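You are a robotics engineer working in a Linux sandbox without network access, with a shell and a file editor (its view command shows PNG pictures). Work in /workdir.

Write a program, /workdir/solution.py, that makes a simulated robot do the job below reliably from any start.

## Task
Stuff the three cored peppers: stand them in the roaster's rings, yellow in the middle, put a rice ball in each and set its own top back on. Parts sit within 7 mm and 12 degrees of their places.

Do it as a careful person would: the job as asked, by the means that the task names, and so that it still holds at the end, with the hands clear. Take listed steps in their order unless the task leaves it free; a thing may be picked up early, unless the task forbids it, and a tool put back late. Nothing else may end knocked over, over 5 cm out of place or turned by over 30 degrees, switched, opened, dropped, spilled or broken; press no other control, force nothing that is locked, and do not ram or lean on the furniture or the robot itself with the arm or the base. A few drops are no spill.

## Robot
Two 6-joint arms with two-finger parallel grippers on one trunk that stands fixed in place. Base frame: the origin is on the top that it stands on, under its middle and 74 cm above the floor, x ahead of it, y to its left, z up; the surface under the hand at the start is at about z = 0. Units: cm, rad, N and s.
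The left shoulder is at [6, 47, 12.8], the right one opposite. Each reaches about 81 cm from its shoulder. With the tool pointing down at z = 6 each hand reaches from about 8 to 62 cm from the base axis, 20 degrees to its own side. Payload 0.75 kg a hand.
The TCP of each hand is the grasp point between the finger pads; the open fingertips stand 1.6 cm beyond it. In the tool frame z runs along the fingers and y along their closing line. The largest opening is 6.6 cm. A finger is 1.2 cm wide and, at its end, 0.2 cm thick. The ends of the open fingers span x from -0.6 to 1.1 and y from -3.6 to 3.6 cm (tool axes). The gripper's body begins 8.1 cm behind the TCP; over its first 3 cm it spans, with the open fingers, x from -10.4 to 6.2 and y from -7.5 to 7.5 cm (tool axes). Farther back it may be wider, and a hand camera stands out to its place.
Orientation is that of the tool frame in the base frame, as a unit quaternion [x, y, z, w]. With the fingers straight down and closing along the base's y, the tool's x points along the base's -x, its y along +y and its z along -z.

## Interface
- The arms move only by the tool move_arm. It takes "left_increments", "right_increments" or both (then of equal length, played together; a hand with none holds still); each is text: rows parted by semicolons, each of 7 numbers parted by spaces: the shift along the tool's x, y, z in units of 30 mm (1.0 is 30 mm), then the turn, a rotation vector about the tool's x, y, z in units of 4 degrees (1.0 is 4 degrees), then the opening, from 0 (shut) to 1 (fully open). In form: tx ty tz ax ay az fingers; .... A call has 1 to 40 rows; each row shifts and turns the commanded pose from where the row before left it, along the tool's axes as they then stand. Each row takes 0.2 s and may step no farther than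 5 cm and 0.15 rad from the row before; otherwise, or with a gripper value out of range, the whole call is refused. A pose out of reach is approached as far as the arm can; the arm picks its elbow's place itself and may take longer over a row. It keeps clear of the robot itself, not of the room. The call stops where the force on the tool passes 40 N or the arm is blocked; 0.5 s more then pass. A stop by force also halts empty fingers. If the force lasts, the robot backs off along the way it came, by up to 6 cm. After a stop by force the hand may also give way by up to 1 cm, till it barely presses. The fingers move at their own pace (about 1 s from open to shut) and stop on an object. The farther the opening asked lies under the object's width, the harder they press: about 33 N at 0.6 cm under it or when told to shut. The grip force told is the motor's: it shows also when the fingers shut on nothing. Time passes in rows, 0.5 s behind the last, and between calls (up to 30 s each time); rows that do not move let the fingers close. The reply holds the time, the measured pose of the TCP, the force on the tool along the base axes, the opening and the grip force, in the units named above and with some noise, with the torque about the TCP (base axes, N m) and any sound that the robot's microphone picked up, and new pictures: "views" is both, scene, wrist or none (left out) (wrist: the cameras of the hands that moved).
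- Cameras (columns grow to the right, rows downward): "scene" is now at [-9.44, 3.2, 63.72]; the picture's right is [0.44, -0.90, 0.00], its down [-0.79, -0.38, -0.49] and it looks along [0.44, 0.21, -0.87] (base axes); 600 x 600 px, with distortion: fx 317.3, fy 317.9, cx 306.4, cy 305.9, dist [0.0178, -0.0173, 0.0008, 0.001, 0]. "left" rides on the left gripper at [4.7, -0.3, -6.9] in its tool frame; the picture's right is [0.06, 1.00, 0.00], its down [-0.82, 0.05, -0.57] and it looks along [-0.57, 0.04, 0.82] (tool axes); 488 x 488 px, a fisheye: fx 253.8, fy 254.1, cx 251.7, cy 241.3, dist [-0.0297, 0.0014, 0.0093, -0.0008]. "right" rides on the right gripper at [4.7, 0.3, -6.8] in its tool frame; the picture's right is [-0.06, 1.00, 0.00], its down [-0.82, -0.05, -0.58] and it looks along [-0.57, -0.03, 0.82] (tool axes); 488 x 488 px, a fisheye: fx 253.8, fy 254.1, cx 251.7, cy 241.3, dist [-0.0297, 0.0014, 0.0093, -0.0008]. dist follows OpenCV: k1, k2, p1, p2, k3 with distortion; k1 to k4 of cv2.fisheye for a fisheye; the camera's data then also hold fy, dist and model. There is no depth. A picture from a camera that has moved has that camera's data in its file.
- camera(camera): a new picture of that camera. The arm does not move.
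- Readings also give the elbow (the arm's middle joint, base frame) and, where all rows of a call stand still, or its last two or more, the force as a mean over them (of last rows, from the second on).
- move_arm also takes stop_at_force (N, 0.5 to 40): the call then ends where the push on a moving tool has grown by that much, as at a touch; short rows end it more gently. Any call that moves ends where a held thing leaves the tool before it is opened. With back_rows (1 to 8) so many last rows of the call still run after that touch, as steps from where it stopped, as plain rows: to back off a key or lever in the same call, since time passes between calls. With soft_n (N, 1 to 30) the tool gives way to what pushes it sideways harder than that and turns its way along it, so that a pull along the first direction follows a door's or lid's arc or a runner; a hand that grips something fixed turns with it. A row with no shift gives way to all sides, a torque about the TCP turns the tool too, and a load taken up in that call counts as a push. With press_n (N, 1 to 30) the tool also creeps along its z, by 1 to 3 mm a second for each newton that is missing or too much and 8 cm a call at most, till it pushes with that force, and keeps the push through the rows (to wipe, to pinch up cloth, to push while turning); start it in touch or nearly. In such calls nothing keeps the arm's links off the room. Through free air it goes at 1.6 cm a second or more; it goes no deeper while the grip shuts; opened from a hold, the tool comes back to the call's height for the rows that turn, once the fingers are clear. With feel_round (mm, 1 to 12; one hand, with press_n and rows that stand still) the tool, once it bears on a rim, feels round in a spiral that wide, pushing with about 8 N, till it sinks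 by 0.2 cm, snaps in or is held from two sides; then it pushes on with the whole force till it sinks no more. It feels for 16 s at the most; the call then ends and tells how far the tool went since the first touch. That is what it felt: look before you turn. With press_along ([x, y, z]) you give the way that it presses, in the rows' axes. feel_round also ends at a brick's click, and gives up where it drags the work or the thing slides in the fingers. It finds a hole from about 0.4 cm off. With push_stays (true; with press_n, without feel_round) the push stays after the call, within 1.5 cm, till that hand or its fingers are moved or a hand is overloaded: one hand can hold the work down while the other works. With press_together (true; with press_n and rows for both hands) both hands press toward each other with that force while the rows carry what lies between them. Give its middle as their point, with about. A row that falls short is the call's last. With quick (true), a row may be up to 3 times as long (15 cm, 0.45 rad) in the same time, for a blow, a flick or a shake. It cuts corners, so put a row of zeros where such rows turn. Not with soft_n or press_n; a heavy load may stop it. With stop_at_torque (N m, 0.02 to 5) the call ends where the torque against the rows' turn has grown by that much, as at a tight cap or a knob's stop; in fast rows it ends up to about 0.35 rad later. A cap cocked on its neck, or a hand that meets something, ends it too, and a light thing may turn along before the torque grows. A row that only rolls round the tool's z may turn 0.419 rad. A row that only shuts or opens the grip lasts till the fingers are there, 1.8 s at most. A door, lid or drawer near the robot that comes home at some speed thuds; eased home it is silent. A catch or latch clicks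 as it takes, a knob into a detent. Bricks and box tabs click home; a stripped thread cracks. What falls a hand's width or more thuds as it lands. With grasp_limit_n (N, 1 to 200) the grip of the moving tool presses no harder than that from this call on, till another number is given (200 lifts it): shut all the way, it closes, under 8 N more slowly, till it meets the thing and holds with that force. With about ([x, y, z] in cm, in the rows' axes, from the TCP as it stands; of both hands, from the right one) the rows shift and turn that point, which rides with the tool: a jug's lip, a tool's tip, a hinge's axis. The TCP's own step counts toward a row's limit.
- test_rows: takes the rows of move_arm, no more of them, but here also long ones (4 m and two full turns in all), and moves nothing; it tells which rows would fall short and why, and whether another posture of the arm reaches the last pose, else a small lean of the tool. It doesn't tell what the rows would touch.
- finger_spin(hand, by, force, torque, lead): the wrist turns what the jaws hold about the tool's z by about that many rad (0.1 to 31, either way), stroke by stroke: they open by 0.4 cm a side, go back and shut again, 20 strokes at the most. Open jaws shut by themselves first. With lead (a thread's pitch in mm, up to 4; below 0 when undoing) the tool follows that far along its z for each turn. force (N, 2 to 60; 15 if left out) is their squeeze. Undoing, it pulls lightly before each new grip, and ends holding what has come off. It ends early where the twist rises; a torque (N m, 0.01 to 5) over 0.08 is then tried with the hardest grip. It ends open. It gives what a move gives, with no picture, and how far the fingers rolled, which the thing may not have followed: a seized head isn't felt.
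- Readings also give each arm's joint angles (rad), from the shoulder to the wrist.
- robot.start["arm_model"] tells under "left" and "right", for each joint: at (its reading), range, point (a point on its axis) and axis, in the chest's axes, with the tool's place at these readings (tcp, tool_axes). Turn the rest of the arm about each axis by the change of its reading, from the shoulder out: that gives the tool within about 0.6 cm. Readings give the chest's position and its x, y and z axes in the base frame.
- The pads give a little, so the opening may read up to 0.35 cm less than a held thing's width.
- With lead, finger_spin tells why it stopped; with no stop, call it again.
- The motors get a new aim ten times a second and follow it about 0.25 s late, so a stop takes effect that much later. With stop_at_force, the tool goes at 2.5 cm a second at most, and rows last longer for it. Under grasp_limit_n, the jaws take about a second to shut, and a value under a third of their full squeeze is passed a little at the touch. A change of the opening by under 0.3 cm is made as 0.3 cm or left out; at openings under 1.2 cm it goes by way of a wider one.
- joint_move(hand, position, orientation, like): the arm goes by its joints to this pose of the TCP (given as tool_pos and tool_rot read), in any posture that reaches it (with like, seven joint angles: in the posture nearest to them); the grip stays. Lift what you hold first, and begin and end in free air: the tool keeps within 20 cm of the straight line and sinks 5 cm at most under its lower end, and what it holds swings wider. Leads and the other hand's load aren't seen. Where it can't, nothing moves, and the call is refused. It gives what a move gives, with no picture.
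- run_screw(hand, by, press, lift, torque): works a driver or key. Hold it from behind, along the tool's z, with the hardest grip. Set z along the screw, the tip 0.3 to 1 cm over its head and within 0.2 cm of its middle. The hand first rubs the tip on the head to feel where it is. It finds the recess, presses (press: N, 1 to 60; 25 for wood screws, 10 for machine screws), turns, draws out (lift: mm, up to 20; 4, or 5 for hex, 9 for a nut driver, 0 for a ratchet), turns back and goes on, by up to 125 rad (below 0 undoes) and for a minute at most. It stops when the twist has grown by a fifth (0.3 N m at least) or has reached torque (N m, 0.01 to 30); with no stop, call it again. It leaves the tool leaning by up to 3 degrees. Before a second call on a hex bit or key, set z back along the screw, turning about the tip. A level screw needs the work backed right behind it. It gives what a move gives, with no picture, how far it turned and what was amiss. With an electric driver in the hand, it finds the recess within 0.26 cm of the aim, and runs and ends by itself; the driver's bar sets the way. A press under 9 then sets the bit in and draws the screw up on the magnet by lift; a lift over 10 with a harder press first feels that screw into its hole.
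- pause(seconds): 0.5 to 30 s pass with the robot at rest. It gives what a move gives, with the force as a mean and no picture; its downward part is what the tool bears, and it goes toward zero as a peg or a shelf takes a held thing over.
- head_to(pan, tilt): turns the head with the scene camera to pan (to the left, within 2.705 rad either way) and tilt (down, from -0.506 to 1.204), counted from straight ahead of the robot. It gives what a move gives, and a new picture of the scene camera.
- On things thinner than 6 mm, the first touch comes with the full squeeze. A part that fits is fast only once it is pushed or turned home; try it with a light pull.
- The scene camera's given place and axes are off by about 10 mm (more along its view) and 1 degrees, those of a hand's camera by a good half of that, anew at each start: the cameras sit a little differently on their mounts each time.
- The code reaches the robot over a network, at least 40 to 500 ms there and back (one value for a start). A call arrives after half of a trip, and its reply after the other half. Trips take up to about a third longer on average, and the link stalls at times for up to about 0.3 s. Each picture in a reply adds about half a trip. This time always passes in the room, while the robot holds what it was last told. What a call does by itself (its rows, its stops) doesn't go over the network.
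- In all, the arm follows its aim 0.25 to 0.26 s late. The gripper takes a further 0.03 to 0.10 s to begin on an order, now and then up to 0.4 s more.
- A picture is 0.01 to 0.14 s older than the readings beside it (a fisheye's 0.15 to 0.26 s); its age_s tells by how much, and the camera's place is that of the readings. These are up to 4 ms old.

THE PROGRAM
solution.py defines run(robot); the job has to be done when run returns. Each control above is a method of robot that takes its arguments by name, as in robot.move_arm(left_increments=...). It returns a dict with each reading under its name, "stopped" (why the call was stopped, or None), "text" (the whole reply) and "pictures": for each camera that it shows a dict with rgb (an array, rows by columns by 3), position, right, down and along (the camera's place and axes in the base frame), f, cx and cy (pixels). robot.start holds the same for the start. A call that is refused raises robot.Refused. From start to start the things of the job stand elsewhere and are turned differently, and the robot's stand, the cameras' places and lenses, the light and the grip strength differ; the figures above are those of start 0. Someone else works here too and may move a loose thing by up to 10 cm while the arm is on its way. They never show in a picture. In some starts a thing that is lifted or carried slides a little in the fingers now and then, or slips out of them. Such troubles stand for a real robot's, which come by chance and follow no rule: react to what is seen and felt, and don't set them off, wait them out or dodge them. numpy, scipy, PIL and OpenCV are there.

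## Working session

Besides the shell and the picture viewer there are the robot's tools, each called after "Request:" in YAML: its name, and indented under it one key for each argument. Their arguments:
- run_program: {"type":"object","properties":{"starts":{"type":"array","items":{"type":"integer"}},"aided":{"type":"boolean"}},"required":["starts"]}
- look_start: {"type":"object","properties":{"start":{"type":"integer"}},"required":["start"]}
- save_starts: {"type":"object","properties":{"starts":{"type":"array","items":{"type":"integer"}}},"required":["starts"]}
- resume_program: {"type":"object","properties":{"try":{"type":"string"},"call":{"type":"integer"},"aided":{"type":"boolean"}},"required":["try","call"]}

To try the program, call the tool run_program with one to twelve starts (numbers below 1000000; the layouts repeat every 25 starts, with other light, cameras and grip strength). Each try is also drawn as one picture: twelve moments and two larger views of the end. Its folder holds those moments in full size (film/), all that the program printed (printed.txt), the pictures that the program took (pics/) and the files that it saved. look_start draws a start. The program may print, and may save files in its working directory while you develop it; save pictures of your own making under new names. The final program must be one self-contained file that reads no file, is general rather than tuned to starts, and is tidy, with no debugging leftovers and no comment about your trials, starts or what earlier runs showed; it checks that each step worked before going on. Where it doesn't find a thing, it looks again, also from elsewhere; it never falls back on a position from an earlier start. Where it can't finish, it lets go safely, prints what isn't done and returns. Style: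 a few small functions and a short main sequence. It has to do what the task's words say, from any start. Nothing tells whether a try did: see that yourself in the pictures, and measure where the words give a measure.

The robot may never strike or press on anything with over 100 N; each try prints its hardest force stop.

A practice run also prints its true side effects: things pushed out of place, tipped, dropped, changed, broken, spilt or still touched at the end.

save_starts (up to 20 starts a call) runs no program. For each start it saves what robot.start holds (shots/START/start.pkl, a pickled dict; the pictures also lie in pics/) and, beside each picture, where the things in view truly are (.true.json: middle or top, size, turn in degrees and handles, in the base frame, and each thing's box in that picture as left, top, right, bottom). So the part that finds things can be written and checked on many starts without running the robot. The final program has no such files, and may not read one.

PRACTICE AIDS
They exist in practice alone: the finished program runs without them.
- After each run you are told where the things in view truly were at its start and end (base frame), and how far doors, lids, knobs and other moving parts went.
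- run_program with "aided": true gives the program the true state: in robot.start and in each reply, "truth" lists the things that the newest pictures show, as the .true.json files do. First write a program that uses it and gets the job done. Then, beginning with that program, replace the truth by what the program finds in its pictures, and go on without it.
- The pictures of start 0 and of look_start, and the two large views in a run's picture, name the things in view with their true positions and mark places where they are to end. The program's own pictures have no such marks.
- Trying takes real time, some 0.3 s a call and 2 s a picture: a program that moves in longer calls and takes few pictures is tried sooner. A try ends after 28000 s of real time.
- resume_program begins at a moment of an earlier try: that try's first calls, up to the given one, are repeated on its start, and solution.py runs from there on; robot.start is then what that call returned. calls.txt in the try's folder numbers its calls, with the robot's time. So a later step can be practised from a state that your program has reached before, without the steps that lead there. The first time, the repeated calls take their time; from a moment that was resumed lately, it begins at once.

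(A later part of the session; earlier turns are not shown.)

```bash
cd /workdir; ls; ls dev runs; cat dev/arm0.py; cat dev/common.py
```

```text
dev
pics
runs
shots
solution.py
start0
dev:
__pycache__
arm0.py
ba.py
ba0.pkl
col.py
common.py
crop.py
err.py
k2.py
kin.py
lay.py
lay2.py
ls.py
m1.py
m2.py
m3.py
m4.py
sc0.png
sc12.png
sc18.png
sc6.png
t.png
t2.png
th0.npy
vis0.py

runs:
003_start1
004_start0
005_start0
006_start0
007_start0
007_start7
import numpy as np, pickle
from scipy.spatial.transform import Rotation as Rot
def Rz(a): c,s=np.cos(a),np.sin(a); return np.array([[c,-s,0],[s,c,0],[0,0,1]])
def Ry(a): c,s=np.cos(a),np.sin(a); return np.array([[c,0,s],[0,1,0],[-s,0,c]])
SH=np.array([6,47,12.8]);L1,L2,L3,BEND=30.594,30.0,19.97,0.1960
def fk(q):
    B=Rz(-q[0]); e=SH+B@Ry(q[1]+BEND)[:,2]*L1; F=B@Ry(q[1]+q[2]); w=e+F[:,2]*L2
    T=F@Rz(-q[3])@Ry(q[4])@Rz(-q[5]); return w+T[:,2]*L3,T
def ik(p,T):
    w=p-T[:,2]*L3-SH; q0=-np.arctan2(w[1],w[0]); r=np.hypot(w[0],w[1]); d=np.linalg.norm(w)
    a=np.arctan2(r,w[2]); u=a-np.arccos((L1*L1+d*d-L2*L2)/(2*L1*d)); f=a+np.arccos((L2*L2+d*d-L1*L1)/(2*L2*d))
    W=(Rz(-q0)@Ry(f)).T@T
    return np.array([q0,u-BEND,f-u+BEND,-np.arctan2(W[1,2],W[0,2]),np.arccos(W[2,2]),-np.arctan2(W[2,1],-W[2,0])])
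def ori(yaw=0,pitch=0,roll=0): return Rot.from_euler('ZYX',[yaw,pitch,roll],degrees=True).as_matrix()@np.diag([-1.,1,-1])
class A:
    def __init__(s,robot,dq=np.zeros(6),base=np.zeros(3)):
        s.robot=robot; s.r=robot.start; s.dq=dq; s.base=base; s.p=np.array(s.r['left_tool_pos']); s.T=Rot.from_quat(s.r['left_tool_rot']).as_matrix(); s.g=1; s.log=[]; s.qc=ik(s.p,s.T)
    def q(s): return np.array(s.r['left_joint angles'])[[0,1,3,4,5,6]]
    def true(s): p,T=fk(s.q()+s.dq); return p+s.base,T
    def send(s,Q,tag='',**k):
        rows=[]
        for q in Q:
            p,T=fk(q); rows.append(' '.join(f'{v:.5f}' for v in [*(s.T.T@(p-s.p)/3),*(np.degrees(Rot.from_matrix(s.T.T@T).as_rotvec())/4),s.g])); s.p,s.T=p,T
        q0=s.q(); s.qc=Q[-1]
        for i in range(0,len(rows),40): s.r=s.robot.move_arm(left_increments=';'.join(rows[i:i+40]),**k)
        s.log.append((tag,q0,s.qc,s.r))
        if s.r['stopped']: print('STOP',tag,s.r['stopped'])
    def go(s,p,T,tag='',step=2.5,fine=0,**k):
        q=ik(np.array(p)-s.base,T)-s.dq; p1,T1=fk(q); p0,T0=s.p,s.T
        n=int(np.ceil(max(np.linalg.norm(p1-p0)/step,abs(q-s.qc).sum()/.12,1)))
        s.send([ik(p0+(p1-p0)*t,fk(s.qc+(q-s.qc)*t)[1]) for t in np.arange(1,n+1)/n],tag,**k)
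        for i in range(fine):
            s.send([s.qc+q-s.q()],'fine'); print('   fine',np.round(s.true()[0]-p,2))
        if fine: s.send([q],'relax'); print('   relax',np.round(s.true()[0]-p,2))
    def look(s,tag,views='wrist'): s.send([s.qc]*2,tag,views=views)
    def grip(s,g,**k): s.g=g; s.send([s.qc],'grip',**k); s.send([s.qc]*3,'grip2'); print('grip',s.r['left_grip_width'],s.r['left_gripper_force'])
    def show(s,tag,name):
        print(tag,np.round(s.true()[0],2),[(t['centre'],t['yaw'],t['tilt'],t['foot_top_z']) for t in s.r['truth'] if t['name']==name])
import json,pickle,numpy as np,cv2,itertools
from scipy.spatial.transform import Rotation as R
from scipy.optimize import least_squares
def camR(p): 
    M=np.array([p['right'],p['down'],p['along']],float).T
    u,s,vt=np.linalg.svd(M); return u@vt
def proj(p,X,Rm=None,t=None):
    Rm=camR(p) if Rm is None else Rm; t=np.array(p['position']) if t is None else t
    c=(np.asarray(X,float)-t)@Rm; k=p['dist']
    if p['model']=='fisheye':
        r=np.hypot(c[...,0],c[...,1]); th=np.arctan2(r,c[...,2]); t2=th*th
        d=th*(1+t2*(k[0]+t2*(k[1]+t2*(k[2]+t2*k[3]))))/np.maximum(r,1e-9)
        x,y=c[...,0]*d,c[...,1]*d
    else:
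        a,b=c[...,0]/c[...,2],c[...,1]/c[...,2]; r2=a*a+b*b
        g=1+r2*(k[0]+r2*(k[1]+r2*k[4]))
        x=a*g+2*k[2]*a*b+k[3]*(r2+2*a*a); y=b*g+k[2]*(r2+2*b*b)+2*k[3]*a*b
    return np.stack([p['f']*x+p['cx'],p['fy']*y+p['cy']],-1)
def corners(t):
    s=np.array(list(itertools.product([-.5,.5],repeat=3)))*t['size']
    return s@R.from_euler('z',t['yaw'],degrees=True).as_matrix().T+t['centre']
def truecam(p,things,names=None):
    T=[t for t in things if 'box' in t and t['tilt']==0 and 'leaflet' not in t['name']]
    R0=camR(p);t0=np.array(p['position'],float)
    def res(x):
        Rm=R0@R.from_rotvec(x[:3]).as_matrix(); o=[]
        for t in T:
            uv=proj(p,corners(t),Rm,t0+x[3:]); b=np.r_[uv.min(0),uv.max(0)]-t['box']
            o.append(b)
        return np.concatenate(o)
    s=least_squares(res,np.zeros(6),loss='soft_l1',f_scale=1)
    return R0@R.from_rotvec(s.x[:3]).as_matrix(),t0+s.x[3:],res(s.x).reshape(-1,4),T
```

```bash
cd /workdir; cat dev/ba.py; cat dev/vis0.py; cat dev/k2.py; cat dev/kin.py
```

```text
from vis0 import *
import sys
from scipy.ndimage import gaussian_filter1d as g1
from scipy.sparse import lil_matrix
np.set_printoptions(precision=2,suppress=True,linewidth=200)
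PZ=np.array([0,.15,.4,.8,1.4,2.2,3,4,4.8,5.5]); 
S0=dict(pr=np.array([1.2,1.6,1.9,2.15,2.35,2.5,2.62,2.72,2.78,2.8]),ps=np.array([-.05,-.015,-.006,-.003]),pin=np.array([2.45]),
  tr=np.array([2.75,2.72,2.55,2.3,2.0,1.6]),tz=np.array([1.5]),ts=np.array([-.05,-.015,-.006,-.003]),ring=np.array([8.6,3.3,3.1]),pan=np.array([13.75,5.4,1.8,1.8]),ball=np.array([1.72]))
TZ=np.array([0,.25,.55,.78,.92,1.])
def pack(S): return np.concatenate(list(S.values()))
def unpack(x):
    S={};i=0
    for k,v in S0.items(): S[k]=x[i:i+len(v)];i+=len(v)
    return S
def sec(c,th): return 1+sum(a*np.cos(4*(k+1)*th) for k,a in enumerate(c))
def surf(S,kind,a,th):
    if kind=='pep': z=np.interp(a,np.linspace(0,1,len(PZ)),PZ); r=np.interp(a,np.linspace(0,1,len(PZ)),S['pr'])*sec(S['ps'],th)
    if kind=='rimin': z=5.5+0*th; r=S['pin'][0]+S['pr'][-1]*(sec(S['ps'],th)-1)
    if kind=='top': z=np.interp(a,np.linspace(0,1,len(TZ)),TZ)*S['tz'][0]; r=np.interp(a,np.linspace(0,1,len(TZ)),S['tr'])*sec(S['ts'],th)
    if kind=='ball': z=1.8-1.8*np.cos(a*np.pi); r=S['ball'][0]*np.sin(a*np.pi)
    if kind=='ring': return np.stack([a*S['ring'][0]+S['ring'][1]*np.cos(th),S['ring'][1]*np.sin(th),S['ring'][2]+0*th],-1)
    if kind=='pan':
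        A,B,c,z=S['pan']; sx=np.sign(np.cos(th));sy=np.sign(np.sin(th))
        ex=abs(np.cos(th))<1e-3; ey=abs(np.sin(th))<1e-3
        return np.stack([np.where(ex,a,sx)*(A-c)+c*np.cos(th),np.where(ey,a,sy)*(B-c)+c*np.sin(th),z+0*th],-1)
    return np.stack([r*np.cos(th),r*np.sin(th),z+0*th],-1)
def silhouette(v,S,kind,Ro,to,n=48):
    a,th=np.meshgrid(np.linspace(0,1,28),np.arange(240)*2*np.pi/240,indexing='ij'); a=a.ravel();th=th.ravel()
    uv=v.proj(surf(S,kind,a,th)@Ro.T+to); c=(uv.min(0)+uv.max(0))/2; d=uv-c
    ang=np.arctan2(d[:,1],d[:,0]); b=((ang+np.pi)/(2*np.pi)*n*2).astype(int)%(2*n); r=np.hypot(*d.T)
    o=np.lexsort((r,b)); idx=o[np.r_[b[o][1:]!=b[o][:-1],True]]
    q=uv[idx]; t=np.roll(q,-2,0)-np.roll(q,2,0); N=np.stack([t[:,1],-t[:,0]],1); N/=np.linalg.norm(N,axis=1)[:,None]+1e-9
    return a[idx],th[idx],q,N
def curveN(v,S,kind,a,th,Ro,to):
    q=v.proj(surf(S,kind,a,th)@Ro.T+to)
    if kind=='pan':
        X=surf(S,kind,a,th); t=v.proj((X+.05*np.stack([-np.sin(th),np.cos(th),0*th],-1))@Ro.T+to)-q
    else: t=v.proj(surf(S,kind,a,th+.01)@Ro.T+to)-q
    N=np.stack([-t[:,1],t[:,0]],1); return q,N/(np.linalg.norm(N,axis=1)[:,None]+1e-9)
def search(v,q,N,mode,L):
    s=np.arange(-L-4,L+4.01,.5); uv=q[:,None]+s[None,:,None]*N[:,None]
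    ok=(np.hypot(q[:,0]-244,q[:,1]-244)<265)&(q>8).all(1)&(q<480).all(1)&(samp(v.free,q[None])[0]>.99) if v.p['model']=='fisheye' else np.ones(len(q),bool)
    inside=abs(s)<=L
    if mode=='ring':
        f=samp(v.v-v.u,uv); sc=g1(f,3,axis=1,order=2)*40; thr=.25; fine=sc
    elif mode=='rimin':
        f=samp(np.log(v.n.sum(2)+5),uv); sc=g1(f,2,axis=1,order=1)*5; thr=.3; fine=g1(samp(v.n.sum(2),uv),1.5,axis=1,order=1)
    elif mode=='ball':
        f=samp(v.v-v.u,uv); sc=g1(f,3,axis=1,order=1)*12; thr=.3; fine=sc
    else:
        sc=-g1(samp(v.prob[mode],uv),3,axis=1,order=1)*7.5; thr=.6; fine=-g1(samp(v.lin[mode],uv),1.5,axis=1,order=1)
    k=np.argmax(np.where(inside,sc*(1-.3*(s/L)**2),-9),1); i=np.arange(len(q)); ok&=sc[i,k]>thr
    k=np.argmax(np.where(abs(s[None]-s[k][:,None])<=1.5,fine,-1e9),1).clip(1,len(s)-2)
    a,b,c=fine[i,k-1],fine[i,k],fine[i,k+1]; d=s[k]+.5*np.clip(.5*(a-c)/np.minimum(a-2*b+c,-1e-9),-1,1)
    return ok,q+d[:,None]*N
def objects(truth):
    O=[]
    for t in truth:
        n=t['name']; 
        if t['tilt']>0: continue
        to=np.r_[t['centre'][:2],t['foot_top_z'][0]]; Ro=rz(t['yaw'])
        if n=='pepper roaster': O.append(('roaster','blue',Ro,to))
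        elif n.startswith('cored'): O.append(('pep',n.split()[1],Ro,to))
        elif n.endswith('pepper top'): O.append(('top',n.split()[0],Ro,to))
        elif n=='rice ball': O.append(('ball','ball',Ro,to))
    return O
def corr(v,S,O,L,od):
    C=[]
    for j,(kind,col,Ro,to) in enumerate(O):
        Ro=rz(od[j,2])@Ro; to=to+np.r_[od[j,:2],0]
        if (to-v.t)@v.R[:,2]<2: continue
        def add(k,a,th,q,N,mode):
            ok,m=search(v,q,N,mode,L)
            if ok.sum()>8: C.append((j,k,a[ok],th[ok],m[ok],N[ok]))
        if kind=='roaster':
            a=np.repeat([-1.,0,1],40); th=np.tile(np.arange(40)*np.pi/20+.07,3); add('ring',a,th,*curveN(v,S,'ring',a,th,Ro,to),'ring')
            l=np.linspace(-1,1,24);w=np.linspace(-1,1,10); c=np.array([.4,.8,1.2]); c=np.r_[c,c+np.pi/2,c+np.pi,c+1.5*np.pi]
            a=np.r_[l,l,w,w,0*c]; th=np.r_[0*l+np.pi/2,0*l-np.pi/2,0*w,0*w+np.pi,c]
            X=surf(S,'pan',a,th)@Ro.T+to; n3=np.stack([np.cos(th),np.sin(th),0*th],1)@Ro.T; e=v.t-X
            keep=(n3*e).sum(1)<.25*e[:,2]; a=a[keep];th=th[keep]
            if len(a): add('pan',a,th,*curveN(v,S,'pan',a,th,Ro,to),'blue')
        else:
            add(kind,*silhouette(v,S,kind,Ro,to,48 if kind!='ball' else 12),col)
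            if kind=='pep' and np.linalg.norm(to-v.t)<30:
                th=np.arange(48)*np.pi/24;a=0*th; add('rimin',a,th,*curveN(v,S,'rimin',a,th,Ro,to),'rimin')
    return C
def resid(v,S,O,C,d,od):
    if not C: return np.zeros(0)
    X=np.concatenate([surf(S,k,a,th)@(rz(od[j,2])@O[j][2]).T+O[j][3]+np.r_[od[j,:2],0] for j,k,a,th,m,N in C])
    return ((v.proj(X,d)-np.concatenate([c[4] for c in C]))*np.concatenate([c[5] for c in C])).sum(1)
def freemask(Ps):
    m=np.percentile(np.stack([p['rgb'].max(2) for p in Ps]),85,axis=0)>75
    return cv2.erode(cv2.morphologyEx(m.astype(np.uint8),cv2.MORPH_OPEN,np.ones((5,5))),np.ones((9,9))).astype(np.float32)
def fitcam(v,S,O,od,Ls=(25,20,14,10,6,4,3)):
    for L in Ls:
        C=corr(v,S,O,L,od)
        d=least_squares(lambda d:np.r_[resid(v,S,O,C,d,od),(R.from_matrix(rot(d[:3])@v.R@v.R0.T).as_rotvec())/.03,(v.t+d[3:]-v.t0)/.5],np.zeros(6),loss='cauchy',f_scale=L/4).x
        v.R=rot(d[:3])@v.R; v.t=v.t+d[3:]
    return C
def draw(v,S,O,C,od,k=2):
    im=cv2.resize(cv2.convertScaleAbs(v.p['rgb'][...,::-1],alpha=1.3),None,fx=k,fy=k,interpolation=cv2.INTER_CUBIC)
    for j,kk,a,th,m,N in C:
        for q in v.proj(surf(S,kk,a,th)@(rz(od[j,2])@O[j][2]).T+O[j][3]+np.r_[od[j,:2],0]): cv2.circle(im,tuple(((q+.5)*k).astype(int)),1,(255,255,255),-1)
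        for q in m: cv2.circle(im,tuple(((q+.5)*k).astype(int)),1,(255,0,255),-1)
    return im
if __name__=='__main__':
    Lg=pickle.load(open('../runs/005_start0/log.pkl','rb')); Lc=[l[3] for l in Lg if l[0]=='cam']
    P=[l['pictures']['left'] for l in Lc]; w=woodof(P[0]); O=objects(Lg[0][3]['truth']); fm=freemask(P)
    Vs=[V(p,w) for p in P]; S={k:v.copy() for k,v in S0.items()}; od=np.zeros((len(O),3))
    for v in Vs: v.free=fm; fitcam(v,S,O,od)
    ns=len(pack(S)); no=od.size
    for it,L in enumerate([6,4,3,3,2.5]):
        Cs=[corr(v,S,O,L,od) for v in Vs]
        def F(x):
            S=unpack(x[:ns]); od=x[ns:ns+no].reshape(-1,3); D=x[ns+no:].reshape(-1,6)
            return np.concatenate([resid(v,S,O,C,d,od) for v,C,d in zip(Vs,Cs,D)]+[(x[:ns]-pack(S0))*3,(od*[100,100,10]).ravel(),np.diff(S['pr'],2)*10,np.diff(S['tr'],2)*10])
        x=np.r_[pack(S),od.ravel(),np.zeros(6*len(Vs))]; n=len(F(x)); sp=lil_matrix((n,len(x))); sp[:,:ns+no]=1; i=0
        for k,C in enumerate(Cs):
            m=sum(len(c[2]) for c in C); sp[i:i+m,ns+no+6*k:ns+no+6*k+6]=1; i+=m
        from scipy.optimize._numdiff import approx_derivative,group_columns
        gs=(sp.tocsc(),group_columns(sp.tocsc()))
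        for _ in range(3):
            r=F(x); J=approx_derivative(F,x,'2-point',abs_step=1e-5,sparsity=gs).toarray(); W=1/(1+(r/.7)**2); W[i:]=1
            x=x-np.linalg.solve(J.T@(J*W[:,None])+1e-2*np.eye(len(x)),J.T@(W*r))
        S=unpack(x[:ns]); od=x[ns:ns+no].reshape(-1,3)
        for v,d in zip(Vs,x[ns+no:].reshape(-1,6)): v.R=rot(d[:3])@v.R; v.t=v.t+d[3:]
        print(it,np.median(abs(F(x))),n)
    for k,a in S.items(): print(k,np.round(a,3).tolist())
    print(od.ravel())
    for v,l,C in zip(Vs,Lc,Cs):
        Rt=R.from_quat(l['left_tool_rot']).as_matrix(); pt=np.array(l['left_tool_pos']); dR=v.R@v.R0.T; e=np.degrees(R.from_matrix(dR).as_rotvec())
        tcp=v.t+dR@(pt-v.t0)-pt
        print('q',np.array(l['left_joint angles'])[[0,1,3,4,5,6]],'rot',e,'tool',Rt.T@e,'dtcp',tcp,'tool',Rt.T@tcp,sum(len(c[2]) for c in C))
    cv2.imwrite('t.png',np.hstack([draw(Vs[i],S,O,Cs[i],od)[:700] for i in (2,11)]))
    pickle.dump((S,[(v.R,v.t) for v in Vs]),open('ba0.pkl','wb'))
from common import *
from col import rays
def rot(v): return R.from_rotvec(v).as_matrix()
def rz(d): return R.from_euler('z',d,degrees=True).as_matrix()
def sig(x): return 1/(1+np.exp(-np.clip(x,-30,30)))
class V:
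    def __init__(s,p,wood):
        s.p=p; s.R=camR(p); s.t=np.array(p['position'],float); s.R0=s.R.copy(); s.t0=s.t.copy()
        n=cv2.GaussianBlur(p['rgb'].astype(np.float32),(0,0),0.7)/np.float32(wood); s.n=n
        l=np.log(n+2); u=l[...,0]-l[...,1]; v=l[...,2]-l[...,1]; s.u=u;s.v=v
        r,g,b=n[...,0],n[...,1],n[...,2]
        s.prob={'red':sig((u-0.5+0.1*v)/0.07),'yellow':sig((-v-0.55)/0.07)*sig((u+0.17)/0.04)*sig((0.6-u)/0.05),
          'green':sig((-u-0.28-0.25*np.maximum(v,-0.2))/0.04)*sig((0.15-v)/0.06),'blue':sig((v-u-0.75)/0.08)*sig((v-0.3)/0.05)}
        s.lin={'red':r-g,'yellow':g-b,'green':g-r*0.8-b*0.2,'blue':b-r}
    def proj(s,X,d=None):
        if d is None: return proj(s.p,X,s.R,s.t)
        return proj(s.p,X,rot(d[:3])@s.R,s.t+d[3:])
def samp(im,uv): return cv2.remap(im.astype(np.float32),uv[...,0].astype(np.float32),uv[...,1].astype(np.float32),cv2.INTER_LINEAR,borderMode=cv2.BORDER_REPLICATE)
def woodof(p):
    im=cv2.GaussianBlur(p['rgb'].astype(np.float32),(0,0),0.8)
    g=np.stack(np.meshgrid(np.arange(45,10,-.5),np.arange(50,-10,-.5),[0],indexing='ij'),-1).reshape(-1,3)
    uv=proj(p,g).astype(int); ok=(uv>=0).all(1)&(uv<im.shape[0]).all(1); px=im[uv[ok,1],uv[ok,0]]; px=px[px.sum(1)>150]
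    return np.median(px/px[:,1:2],0)
if __name__=='__main__':
    L=pickle.load(open('../runs/005_start0/log.pkl','rb'))
    P=[l[3]['pictures']['left'] for l in L if l[0]=='cam']
    w=woodof(P[0]); o=[]
    for i in (2,12,19):
        v=V(P[i],w); pr=v.prob
        im=np.stack([pr['blue'],pr['green']+pr['yellow'],pr['red']+pr['yellow']],-1)
        o.append(np.vstack([(im*255).clip(0,255),np.repeat(((v.v-v.u)[...,None]*100+80).clip(0,255),3,2)]))
    cv2.imwrite('t.png',np.hstack(o).astype(np.uint8))
from common import *
from arm0 import *
np.set_printoptions(precision=4,suppress=True,linewidth=200)
Lg=pickle.load(open('../runs/005_start0/log.pkl','rb')); Lc=[l[3] for l in Lg if l[0]=='cam']
S,T=pickle.load(open('ba0.pkl','rb')); D=[];E=[]
for i,(l,(Rc,tc)) in enumerate(zip(Lc,T)):
    q=np.array(l['left_joint angles'])[[0,1,3,4,5,6]]; p,Tm=fk(q); E.append(np.r_[p-l['left_tool_pos'],ik(p,Tm)-q]); c=l['pictures']['left']
    if i not in(12,14,15,16,20): D.append((q,Tm.T@camR(c),Tm.T@(c['position']-p),Rc,tc))
print(np.mean(E,0),np.std(E,0))
def F(x):
    o=[]
    for q,Rm,tm,Rc,tc in D:
        p,Tm=fk(q+x[:6]); Rp=Tm@Rm@R.from_rotvec(x[6:9]).as_matrix(); tp=p+Tm@(tm+x[9:12])+x[12:]; e=R.from_matrix(Rc@Rp.T).as_rotvec()
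        o.append(np.r_[np.degrees(e),(tc-tp+np.cross(e,Rc[:,2]*15))*5]/.15)
    return np.r_[np.concatenate(o),x[:6]/.04,x[6:9]/.01,x[9:12]/.4,x[12:]/1]
s=least_squares(F,np.zeros(15)); print(s.x.round(4).tolist(),s.fun[:-15].reshape(-1,6).std(0)*.15); np.save('th0.npy',s.x)
from common import *
np.set_printoptions(precision=2,suppress=True,linewidth=200)
def rot(v): return R.from_rotvec(v).as_matrix()
J=[0,1,3,4,5,6]
class Arm:
    def __init__(s,start,h='left'):
        m=start['arm_model'][h]; s.at=np.array(m['at'])[J]; s.pt=np.array(m['point'])[J]+[0,0,12.8]; s.ax=np.array(m['axis'])[J]; s.ax/=np.linalg.norm(s.ax,axis=1)[:,None]
        s.tcp=np.array(m['tcp'])+[0,0,12.8]; s.R=np.array(m['tool_axes']).T
    def fk(s,q,full=False):
        Rm=np.eye(3);t=np.zeros(3);P=[];A=[]
        for p,a,d in zip(s.pt,s.ax,q-s.at):
            P.append(Rm@p+t);A.append(Rm@a)
            r=rot(a*d); t=t+Rm@(p-r@p); Rm=Rm@r
        return (Rm@s.R,Rm@s.tcp+t)+((np.array(P),np.array(A)) if full else ())
if __name__=='__main__':
    st=pickle.load(open('../shots/0/start.pkl','rb')); A=Arm(st)
    Lg=pickle.load(open('../runs/005_start0/log.pkl','rb')); Lc=[l[3] for l in Lg if l[0]=='cam']
    S,T=pickle.load(open('ba0.pkl','rb'))
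    D=[]
    for i,(l,(Rc,tc)) in enumerate(zip(Lc,T)):
        q=np.array(l['left_joint angles'])[J]; Rt=R.from_quat(l['left_tool_rot']).as_matrix(); pt=np.array(l['left_tool_pos']); p=l['pictures']['left']
        Rf,tf=A.fk(q)
        if i<6: print('fk-read',tf-pt,np.degrees(R.from_matrix(Rf@Rt.T).as_rotvec()),'cam in tool',Rt.T@(p['position']-pt),np.degrees(R.from_matrix(Rt.T@camR(p)).as_rotvec()))
        if i not in(12,14,15,16,20): D.append((q,camR(p),np.array(p['position']),Rc,tc,Rt,pt))
    def model(x,d,sag):
        q,R0,t0,Rc,tc,Rt,pt=d; Rf,tf,P,Ax=A.fk(q,True)
        dq=x[:6].copy()
        if sag:
            m=[(P[1]+P[2])/2,(P[2]+P[4])/2,(P[4]+tf)/2]
            tau=lambda j,ms: sum(np.cross(c-P[j],[0,0,-1])@Ax[j] for c in ms)/100
            dq[1]+=x[12]*tau(1,m);dq[2]+=x[13]*tau(2,m[1:]);dq[3]+=x[14]*tau(3,m[2:]);dq[4]+=x[15]*tau(4,m[2:])
        Rg,tg=A.fk(q+dq); dR=Rg@Rf.T
        Rp=dR@R0@rot(x[6:9]); tp=tg+dR@(t0-tf)+Rg@x[9:12]
        return Rp,tp+x[16:19],tg-tf
    for sag,base in((0,0),(1,0),(1,1)):
        def F(x):
            o=[]
            for d in D:
                Rp,tp,_=model(x,d,sag); e=R.from_matrix(d[3]@Rp.T).as_rotvec()
                o.append(np.r_[np.degrees(e),(d[4]-tp+np.cross(e,d[3][:,2]*15))*5])
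            return np.r_[np.concatenate(o),x[:16]*.01,x[16:]*(.01 if base else 100)]
        s=least_squares(F,np.zeros(19)); x=s.x; r=s.fun[:-19].reshape(-1,6)
        print('dq',np.degrees(x[:6]),'cam',np.degrees(x[6:9]),x[9:12],'sag',np.degrees(x[12:16]),'base',x[16:],'rms deg',r[:,:3].std(0),'cm',r[:,3:].std(0)/5)
    print(r*[1,1,1,.2,.2,.2])
    print(np.array([model(x,d,1)[2] for d in D[::3]]))
```

```bash
cd /workdir; cat dev/col.py; cat dev/lay.py; python dev/lay.py 2>&1 | head -230
```

```text
from common import *
def rays(p,uv):
    x=(uv[...,0]-p['cx'])/p['f'];y=(uv[...,1]-p['cy'])/p['fy']
    if p['model']=='fisheye':
        r=np.hypot(x,y);th=r.copy();k=p['dist']
        for _ in range(5):
            t2=th*th; th=r/(1+t2*(k[0]+t2*(k[1]+t2*(k[2]+t2*k[3]))))
        s=np.sin(th)/np.maximum(r,1e-9); v=np.stack([x*s,y*s,np.cos(th)],-1)
    else: v=np.stack([x,y,np.ones_like(x)],-1)
    return v@camR(p).T
if __name__=='__main__':
  out=[];hist=np.zeros((2,400,400))
  for i in range(40):
    d=pickle.load(open(f'../shots/{i}/start.pkl','rb'));s=''
    for k,c in enumerate(['scene','left']):
        p=d['pictures'][c]; im=cv2.GaussianBlur(p['rgb'].astype(np.float32),(0,0),0.8)
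        g=np.stack(np.meshgrid(np.arange(45,10,-.5),np.arange(50,-10,-.5),[0],indexing='ij'),-1).reshape(-1,3)
        uv=proj(p,g).astype(int); ok=(uv>=0).all(1)&(uv<im.shape[0]).all(1); px=im[uv[ok,1],uv[ok,0]]; px=px[px.sum(1)>150]
        w=np.median(px/px[:,1:2],0); s+=f' {c} wood {np.round(w,2)} G {np.median(px[:,1]):.0f}'
        n=im/w+2
        u=np.log(n[...,0]/n[...,1]);v=np.log(n[...,2]/n[...,1]); m=im.max(2)>30
        hist[k]+=np.histogram2d(v[m],u[m],400,[[-3,2],[-2,3]])[0]
    if i<12: print(i,s)
  h=np.log1p(np.hstack(hist)); h=cv2.applyColorMap((h/h.max()*255*1.3).clip(0,255).astype(np.uint8),cv2.COLORMAP_TURBO)
  for k in range(0,800,80): h[:,k]=128
  for k in range(0,400,80): h[k]=128
  cv2.imwrite('t.png',cv2.resize(h,None,fx=1.5,fy=1.5))
import json,pickle,numpy as np
for i in range(27):
    T={}
    d=pickle.load(open(f'shots/{i}/start.pkl','rb'))
    for c in ['scene','left','right']:
        for t in json.load(open(f'shots/{i}/pics/000_{c}.true.json'))['things']:
            T[(t['name'],tuple(t['centre']))]=t
    sh={'pepper roaster':'RO','cored red pepper':'Pr','cored yellow pepper':'Py','cored green pepper':'Pg','red pepper top':'Tr','yellow pepper top':'Ty','green pepper top':'Tg','rice ball':'b','bamboo chopping board':'BD'}
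    s=[]
    for (n,c),t in sorted(T.items()):
        if n in sh: s.append(f"{sh[n]}({c[0]:.0f},{c[1]:.0f},{t['foot_top_z'][0]:.1f}"+(f" y{t['yaw']:.0f}" if n in('pepper roaster',) else '')+(f" T{t['tilt']}" if t['tilt'] else '')+')')
    print(i,' '.join(s))
    if i<3: print('    ',sorted(set((n,tuple(t['size'])) for (n,c),t in T.items())))
0 BD(33,42,0.0) Pg(42,24,0.0) Pr(32,44,1.0) Py(32,28,0.0) Tg(18,38,-0.2 T15) RO(24,11,0.0 y180) Tr(23,26,0.0) b(28,-6,0.5) b(35,-3,0.5) b(42,-3,0.5) Ty(23,50,1.0)
     [('bamboo chopping board', (18.5, 27.0, 1.0)), ('cored green pepper', (5.4, 5.4, 5.5)), ('cored red pepper', (5.4, 5.4, 5.5)), ('cored yellow pepper', (5.4, 5.5, 5.5)), ('green pepper top', (5.3, 5.3, 3.9)), ('green pepper wedge', (3.4, 1.5, 2.6)), ('leaflet', (42.0, 19.3, 26.5)), ('oblong plate', (9.5, 23.5, 1.1)), ('pepper roaster', (27.5, 10.8, 3.3)), ('red pepper top', (5.3, 5.3, 3.9)), ('red pepper wedge', (3.4, 1.5, 2.6)), ('rice ball', (3.4, 3.4, 3.6)), ('yellow pepper top', (5.3, 5.3, 3.9)), ('yellow pepper wedge', (3.4, 1.5, 2.6))]
1 Pg(27,56,0.0) Pr(20,46,1.0) Py(14,33,-1.4 T81) Tg(37,53,-0.2 T15) RO(28,17,0.0 y158) Tr(54,44,0.0) b(19,-12,0.5) b(26,-10,0.5) b(32,-10,0.5) Ty(39,36,1.0)
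     [('cored green pepper', (5.4, 5.4, 5.5)), ('cored red pepper', (5.4, 5.4, 5.5)), ('cored yellow pepper', (5.4, 5.5, 5.5)), ('freezer caddy', (22.6, 11.2, 2.2)), ('green pepper top', (5.3, 5.3, 3.9)), ('green pepper wedge', (3.4, 1.5, 2.6)), ('leaflet', (42.0, 19.3, 26.5)), ('orange pepper wedge', (3.4, 1.5, 2.7)), ('pepper roaster', (27.5, 10.8, 3.3)), ('red pepper top', (5.3, 5.3, 3.9)), ('rice ball', (3.4, 3.4, 3.6)), ('small white chopping board', (16.0, 24.0, 1.0)), ('yellow pepper top', (5.3, 5.3, 3.9))]
2 BD(33,42,0.0) Pg(31,56,0.0) Pr(43,36,1.0) Py(21,35,1.0) Tg(60,43,0.0) RO(27,18,0.0 y178) Tr(52,52,0.0) b(18,1,0.5) b(25,-2,0.5) b(30,-6,0.5) Ty(3,32,0.0)
     [('bamboo chopping board', (18.5, 27.0, 1.0)), ('cored green pepper', (5.4, 5.4, 5.5)), ('cored red pepper', (5.4, 5.4, 5.5)), ('cored yellow pepper', (5.4, 5.5, 5.5)), ('green pepper top', (5.3, 5.3, 3.9)), ('green pepper wedge', (3.4, 1.5, 2.6)), ('leaflet', (42.0, 19.3, 26.5)), ('oblong plate', (9.5, 23.5, 1.1)), ('pepper roaster', (27.5, 10.8, 3.3)), ('red pepper top', (5.3, 5.3, 3.9)), ('red pepper wedge', (3.4, 1.5, 2.6)), ('rice ball', (3.4, 3.4, 3.6)), ('yellow pepper top', (5.3, 5.3, 3.9)), ('yellow pepper wedge', (3.4, 1.5, 2.6))]
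3 Pg(16,58,0.0) Pr(43,28,0.0) Py(22,33,0.0) Tg(30,37,0.0 T20) RO(22,16,0.0 y-168) Tr(54,47,-0.2 T13) b(26,-2,0.5) b(33,-1,0.5) b(40,-3,0.5) Ty(23,47,0.0 T15)
4 BD(33,42,0.0) Pg(37,44,1.0) Pr(44,55,0.0) Py(21,49,1.0) Tg(53,42,0.0) RO(33,18,0.0 y-90) Tr(13,15,0.0) b(27,-4,0.5) b(34,-3,0.5) b(41,-4,0.5) Ty(6,33,0.0)
5 BD(38,46,0.0) Pg(43,47,1.0) Pr(48,39,1.0) Py(20,20,0.0) Tg(65,49,0.0) RO(39,15,0.0 y-68) Tr(29,47,1.0) b(33,-9,0.5) b(40,-8,0.5) b(47,-8,0.5) Ty(15,31,0.0)
6 BD(37,43,0.0) Pg(31,24,0.0) Pr(56,43,-1.4 T81) Py(32,41,1.0) Tg(38,54,-0.2 T11) RO(35,11,0.0 y-170) Tr(42,24,0.0) b(17,-9,0.5) b(24,-6,0.5) b(31,-6,0.5) Ty(13,20,0.0)
7 BD(35,44,0.0) Pg(25,59,0.0) Pr(24,44,1.0) Py(11,29,0.0) Tg(56,45,0.0) RO(32,20,0.0 y-157) Tr(47,59,0.0) b(28,-1,0.5) b(35,-0,0.5) b(42,-1,0.5) Ty(35,49,1.0)
8 BD(36,49,0.0) Pg(40,60,-0.3 T9) Pr(60,50,0.0) Py(42,13,0.0) Tg(45,52,1.0) RO(33,29,0.0 y0) Tr(33,18,0.0) b(31,-3,0.5) b(38,-3,0.5) b(45,-5,0.5) Ty(22,46,1.0)
9 BD(33,42,0.0) Pg(43,55,0.0) Pr(42,26,0.0) Py(24,42,1.0) Tg(21,25,0.0) RO(32,16,0.0 y-90) Tr(13,14,0.0) b(18,-6,0.5) b(25,-6,0.5) b(32,-7,0.5) Ty(33,42,1.0)
10 BD(38,47,0.0) Pg(18,55,0.0) Pr(41,41,1.0) Py(22,26,0.0) Tg(65,48,0.0) RO(39,20,0.0 y-96) Tr(30,52,1.0) b(26,-8,0.5) b(33,-6,0.5) b(40,-5,0.5) Ty(38,52,1.0)
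11 BD(31,42,0.0) Pg(35,53,0.0) Pr(32,37,1.0) Py(29,4,0.0) Tg(46,51,-0.2 T12) RO(27,22,0.0 y9) Tr(19,48,1.0) b(22,-12,0.5) b(28,-10,0.5) b(35,-9,0.5) Ty(57,41,0.0)
12 Pg(58,60,0.0) Pr(48,68,0.0) Py(20,43,0.0) Tg(40,53,1.0) RO(36,28,0.0 y-12) Tr(19,57,1.0) b(21,9,0.5) b(27,7,0.5) b(33,2,0.5) Ty(41,43,0.0)
13 BD(33,42,0.0) Pg(26,57,0.0) Pr(52,45,0.0) Py(11,17,0.0) Tg(43,26,0.0) RO(31,16,0.0 y-89) Tr(18,34,-0.1 T16) b(14,-11,0.5) b(21,-8,0.5) b(28,-7,0.5) Ty(34,38,1.0)
14 BD(34,49,0.0) Pg(45,42,1.0) Pr(30,62,-0.5 T82) Py(46,24,0.0) Tg(46,54,1.0) RO(25,19,0.0 y-6) Tr(19,45,0.0 T14) b(26,-7,0.5) b(33,-5,0.5) b(40,-5,0.5) Ty(19,33,0.0)
15 Pg(23,33,0.0) Pr(58,49,0.0) Py(36,40,1.0) Tg(28,45,1.0) RO(33,14,0.0 y16) Tr(20,56,0.0) b(29,-7,0.5) b(36,-5,0.5) b(43,-4,0.5) Ty(37,50,1.0)
16 BD(32,51,0.0) Pg(8,62,0.0) Pr(40,31,0.0) Py(36,17,0.0) Tg(41,55,1.0) RO(16,20,0.0 y16) Tr(16,57,-0.1 T12) b(20,-0,0.5) b(27,2,0.5) b(34,2,0.5) Ty(22,44,1.0)
17 BD(38,42,0.0) Pg(30,55,0.0) Pr(66,41,0.0) Py(24,7,0.0) Tg(42,46,1.0) RO(40,15,0.0 y-74) Tr(23,46,-0.2 T17) b(22,-8,0.5) b(28,-9,0.5) b(35,-12,0.5) Ty(19,33,0.0)
18 Pg(29,55,0.0) Pr(12,28,0.0) Py(44,57,-1.4 T81) Tg(38,26,0.0) RO(31,10,0.0 y5) Tr(25,38,1.0) b(20,-8,0.5) b(27,-6,0.5) b(34,-5,0.5) Ty(28,22,0.0)
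19 Pg(58,54,-1.4 T81) Pr(47,43,1.0) Py(20,47,0.0) Tg(42,22,0.0) RO(23,21,0.0 y-122) Tr(24,59,-0.1 T12) b(27,-3,0.5) b(33,-5,0.5) b(39,-9,0.5) Ty(42,51,1.0)
20 BD(37,43,0.0) Pg(28,56,-0.5 T23) Pr(19,18,0.0) Py(24,28,0.0) Tg(47,13,0.0) RO(36,17,0.0 y-89) Tr(48,50,1.0) b(28,-5,0.5) b(35,-7,0.5) b(40,-11,0.5) Ty(21,47,0.0 T12)
21 BD(33,42,0.0) Pg(17,23,0.0) Pr(8,26,0.0) Py(34,39,1.0) Tg(42,17,0.0) RO(29,16,0.0 y-98) Tr(19,51,-0.2 T16) b(21,-14,0.5) b(27,-10,0.5) b(34,-9,0.5) Ty(37,48,1.0)
22 BD(33,42,0.0) Pg(25,56,0.0) Pr(23,38,1.0) Py(10,19,0.0) Tg(53,46,0.0) RO(34,16,0.0 y90) Tr(43,38,1.0) b(28,-9,0.5) b(35,-7,0.5) b(42,-8,0.5) Ty(14,33,0.0)
23 BD(33,42,0.0) Pg(43,56,0.0) Pr(7,30,0.0) Py(32,48,1.0) Tg(35,25,0.0) RO(16,22,0.0 y-175) Tr(30,39,1.0) b(20,-14,0.5) b(26,-9,0.5) b(32,-6,0.5) Ty(58,44,0.0)
24 BD(37,46,0.0) Pg(43,23,0.0) Pr(14,27,0.0) Py(2,29,0.0) Tg(38,39,1.0) RO(32,16,0.0 y-89) Tr(25,53,1.0) b(19,-8,0.5) b(26,-9,0.5) b(32,-13,0.5) Ty(37,51,1.0)
25 BD(33,42,0.0) Pg(42,24,0.0) Pr(32,44,1.0) Py(32,28,0.0) Tg(18,38,-0.2 T15) RO(24,11,0.0 y180) Tr(23,26,0.0) b(28,-6,0.5) b(35,-3,0.5) b(42,-3,0.5) Ty(23,50,1.0)
26 BD(33,42,0.0) Pg(27,56,0.0) Pr(20,46,1.0) Py(14,33,-1.4 T81) Tg(37,53,-0.2 T15) RO(28,17,0.0 y158) Tr(54,44,0.0) b(19,-12,0.5) b(26,-10,0.5) b(32,-10,0.5) Ty(39,36,1.0)
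```

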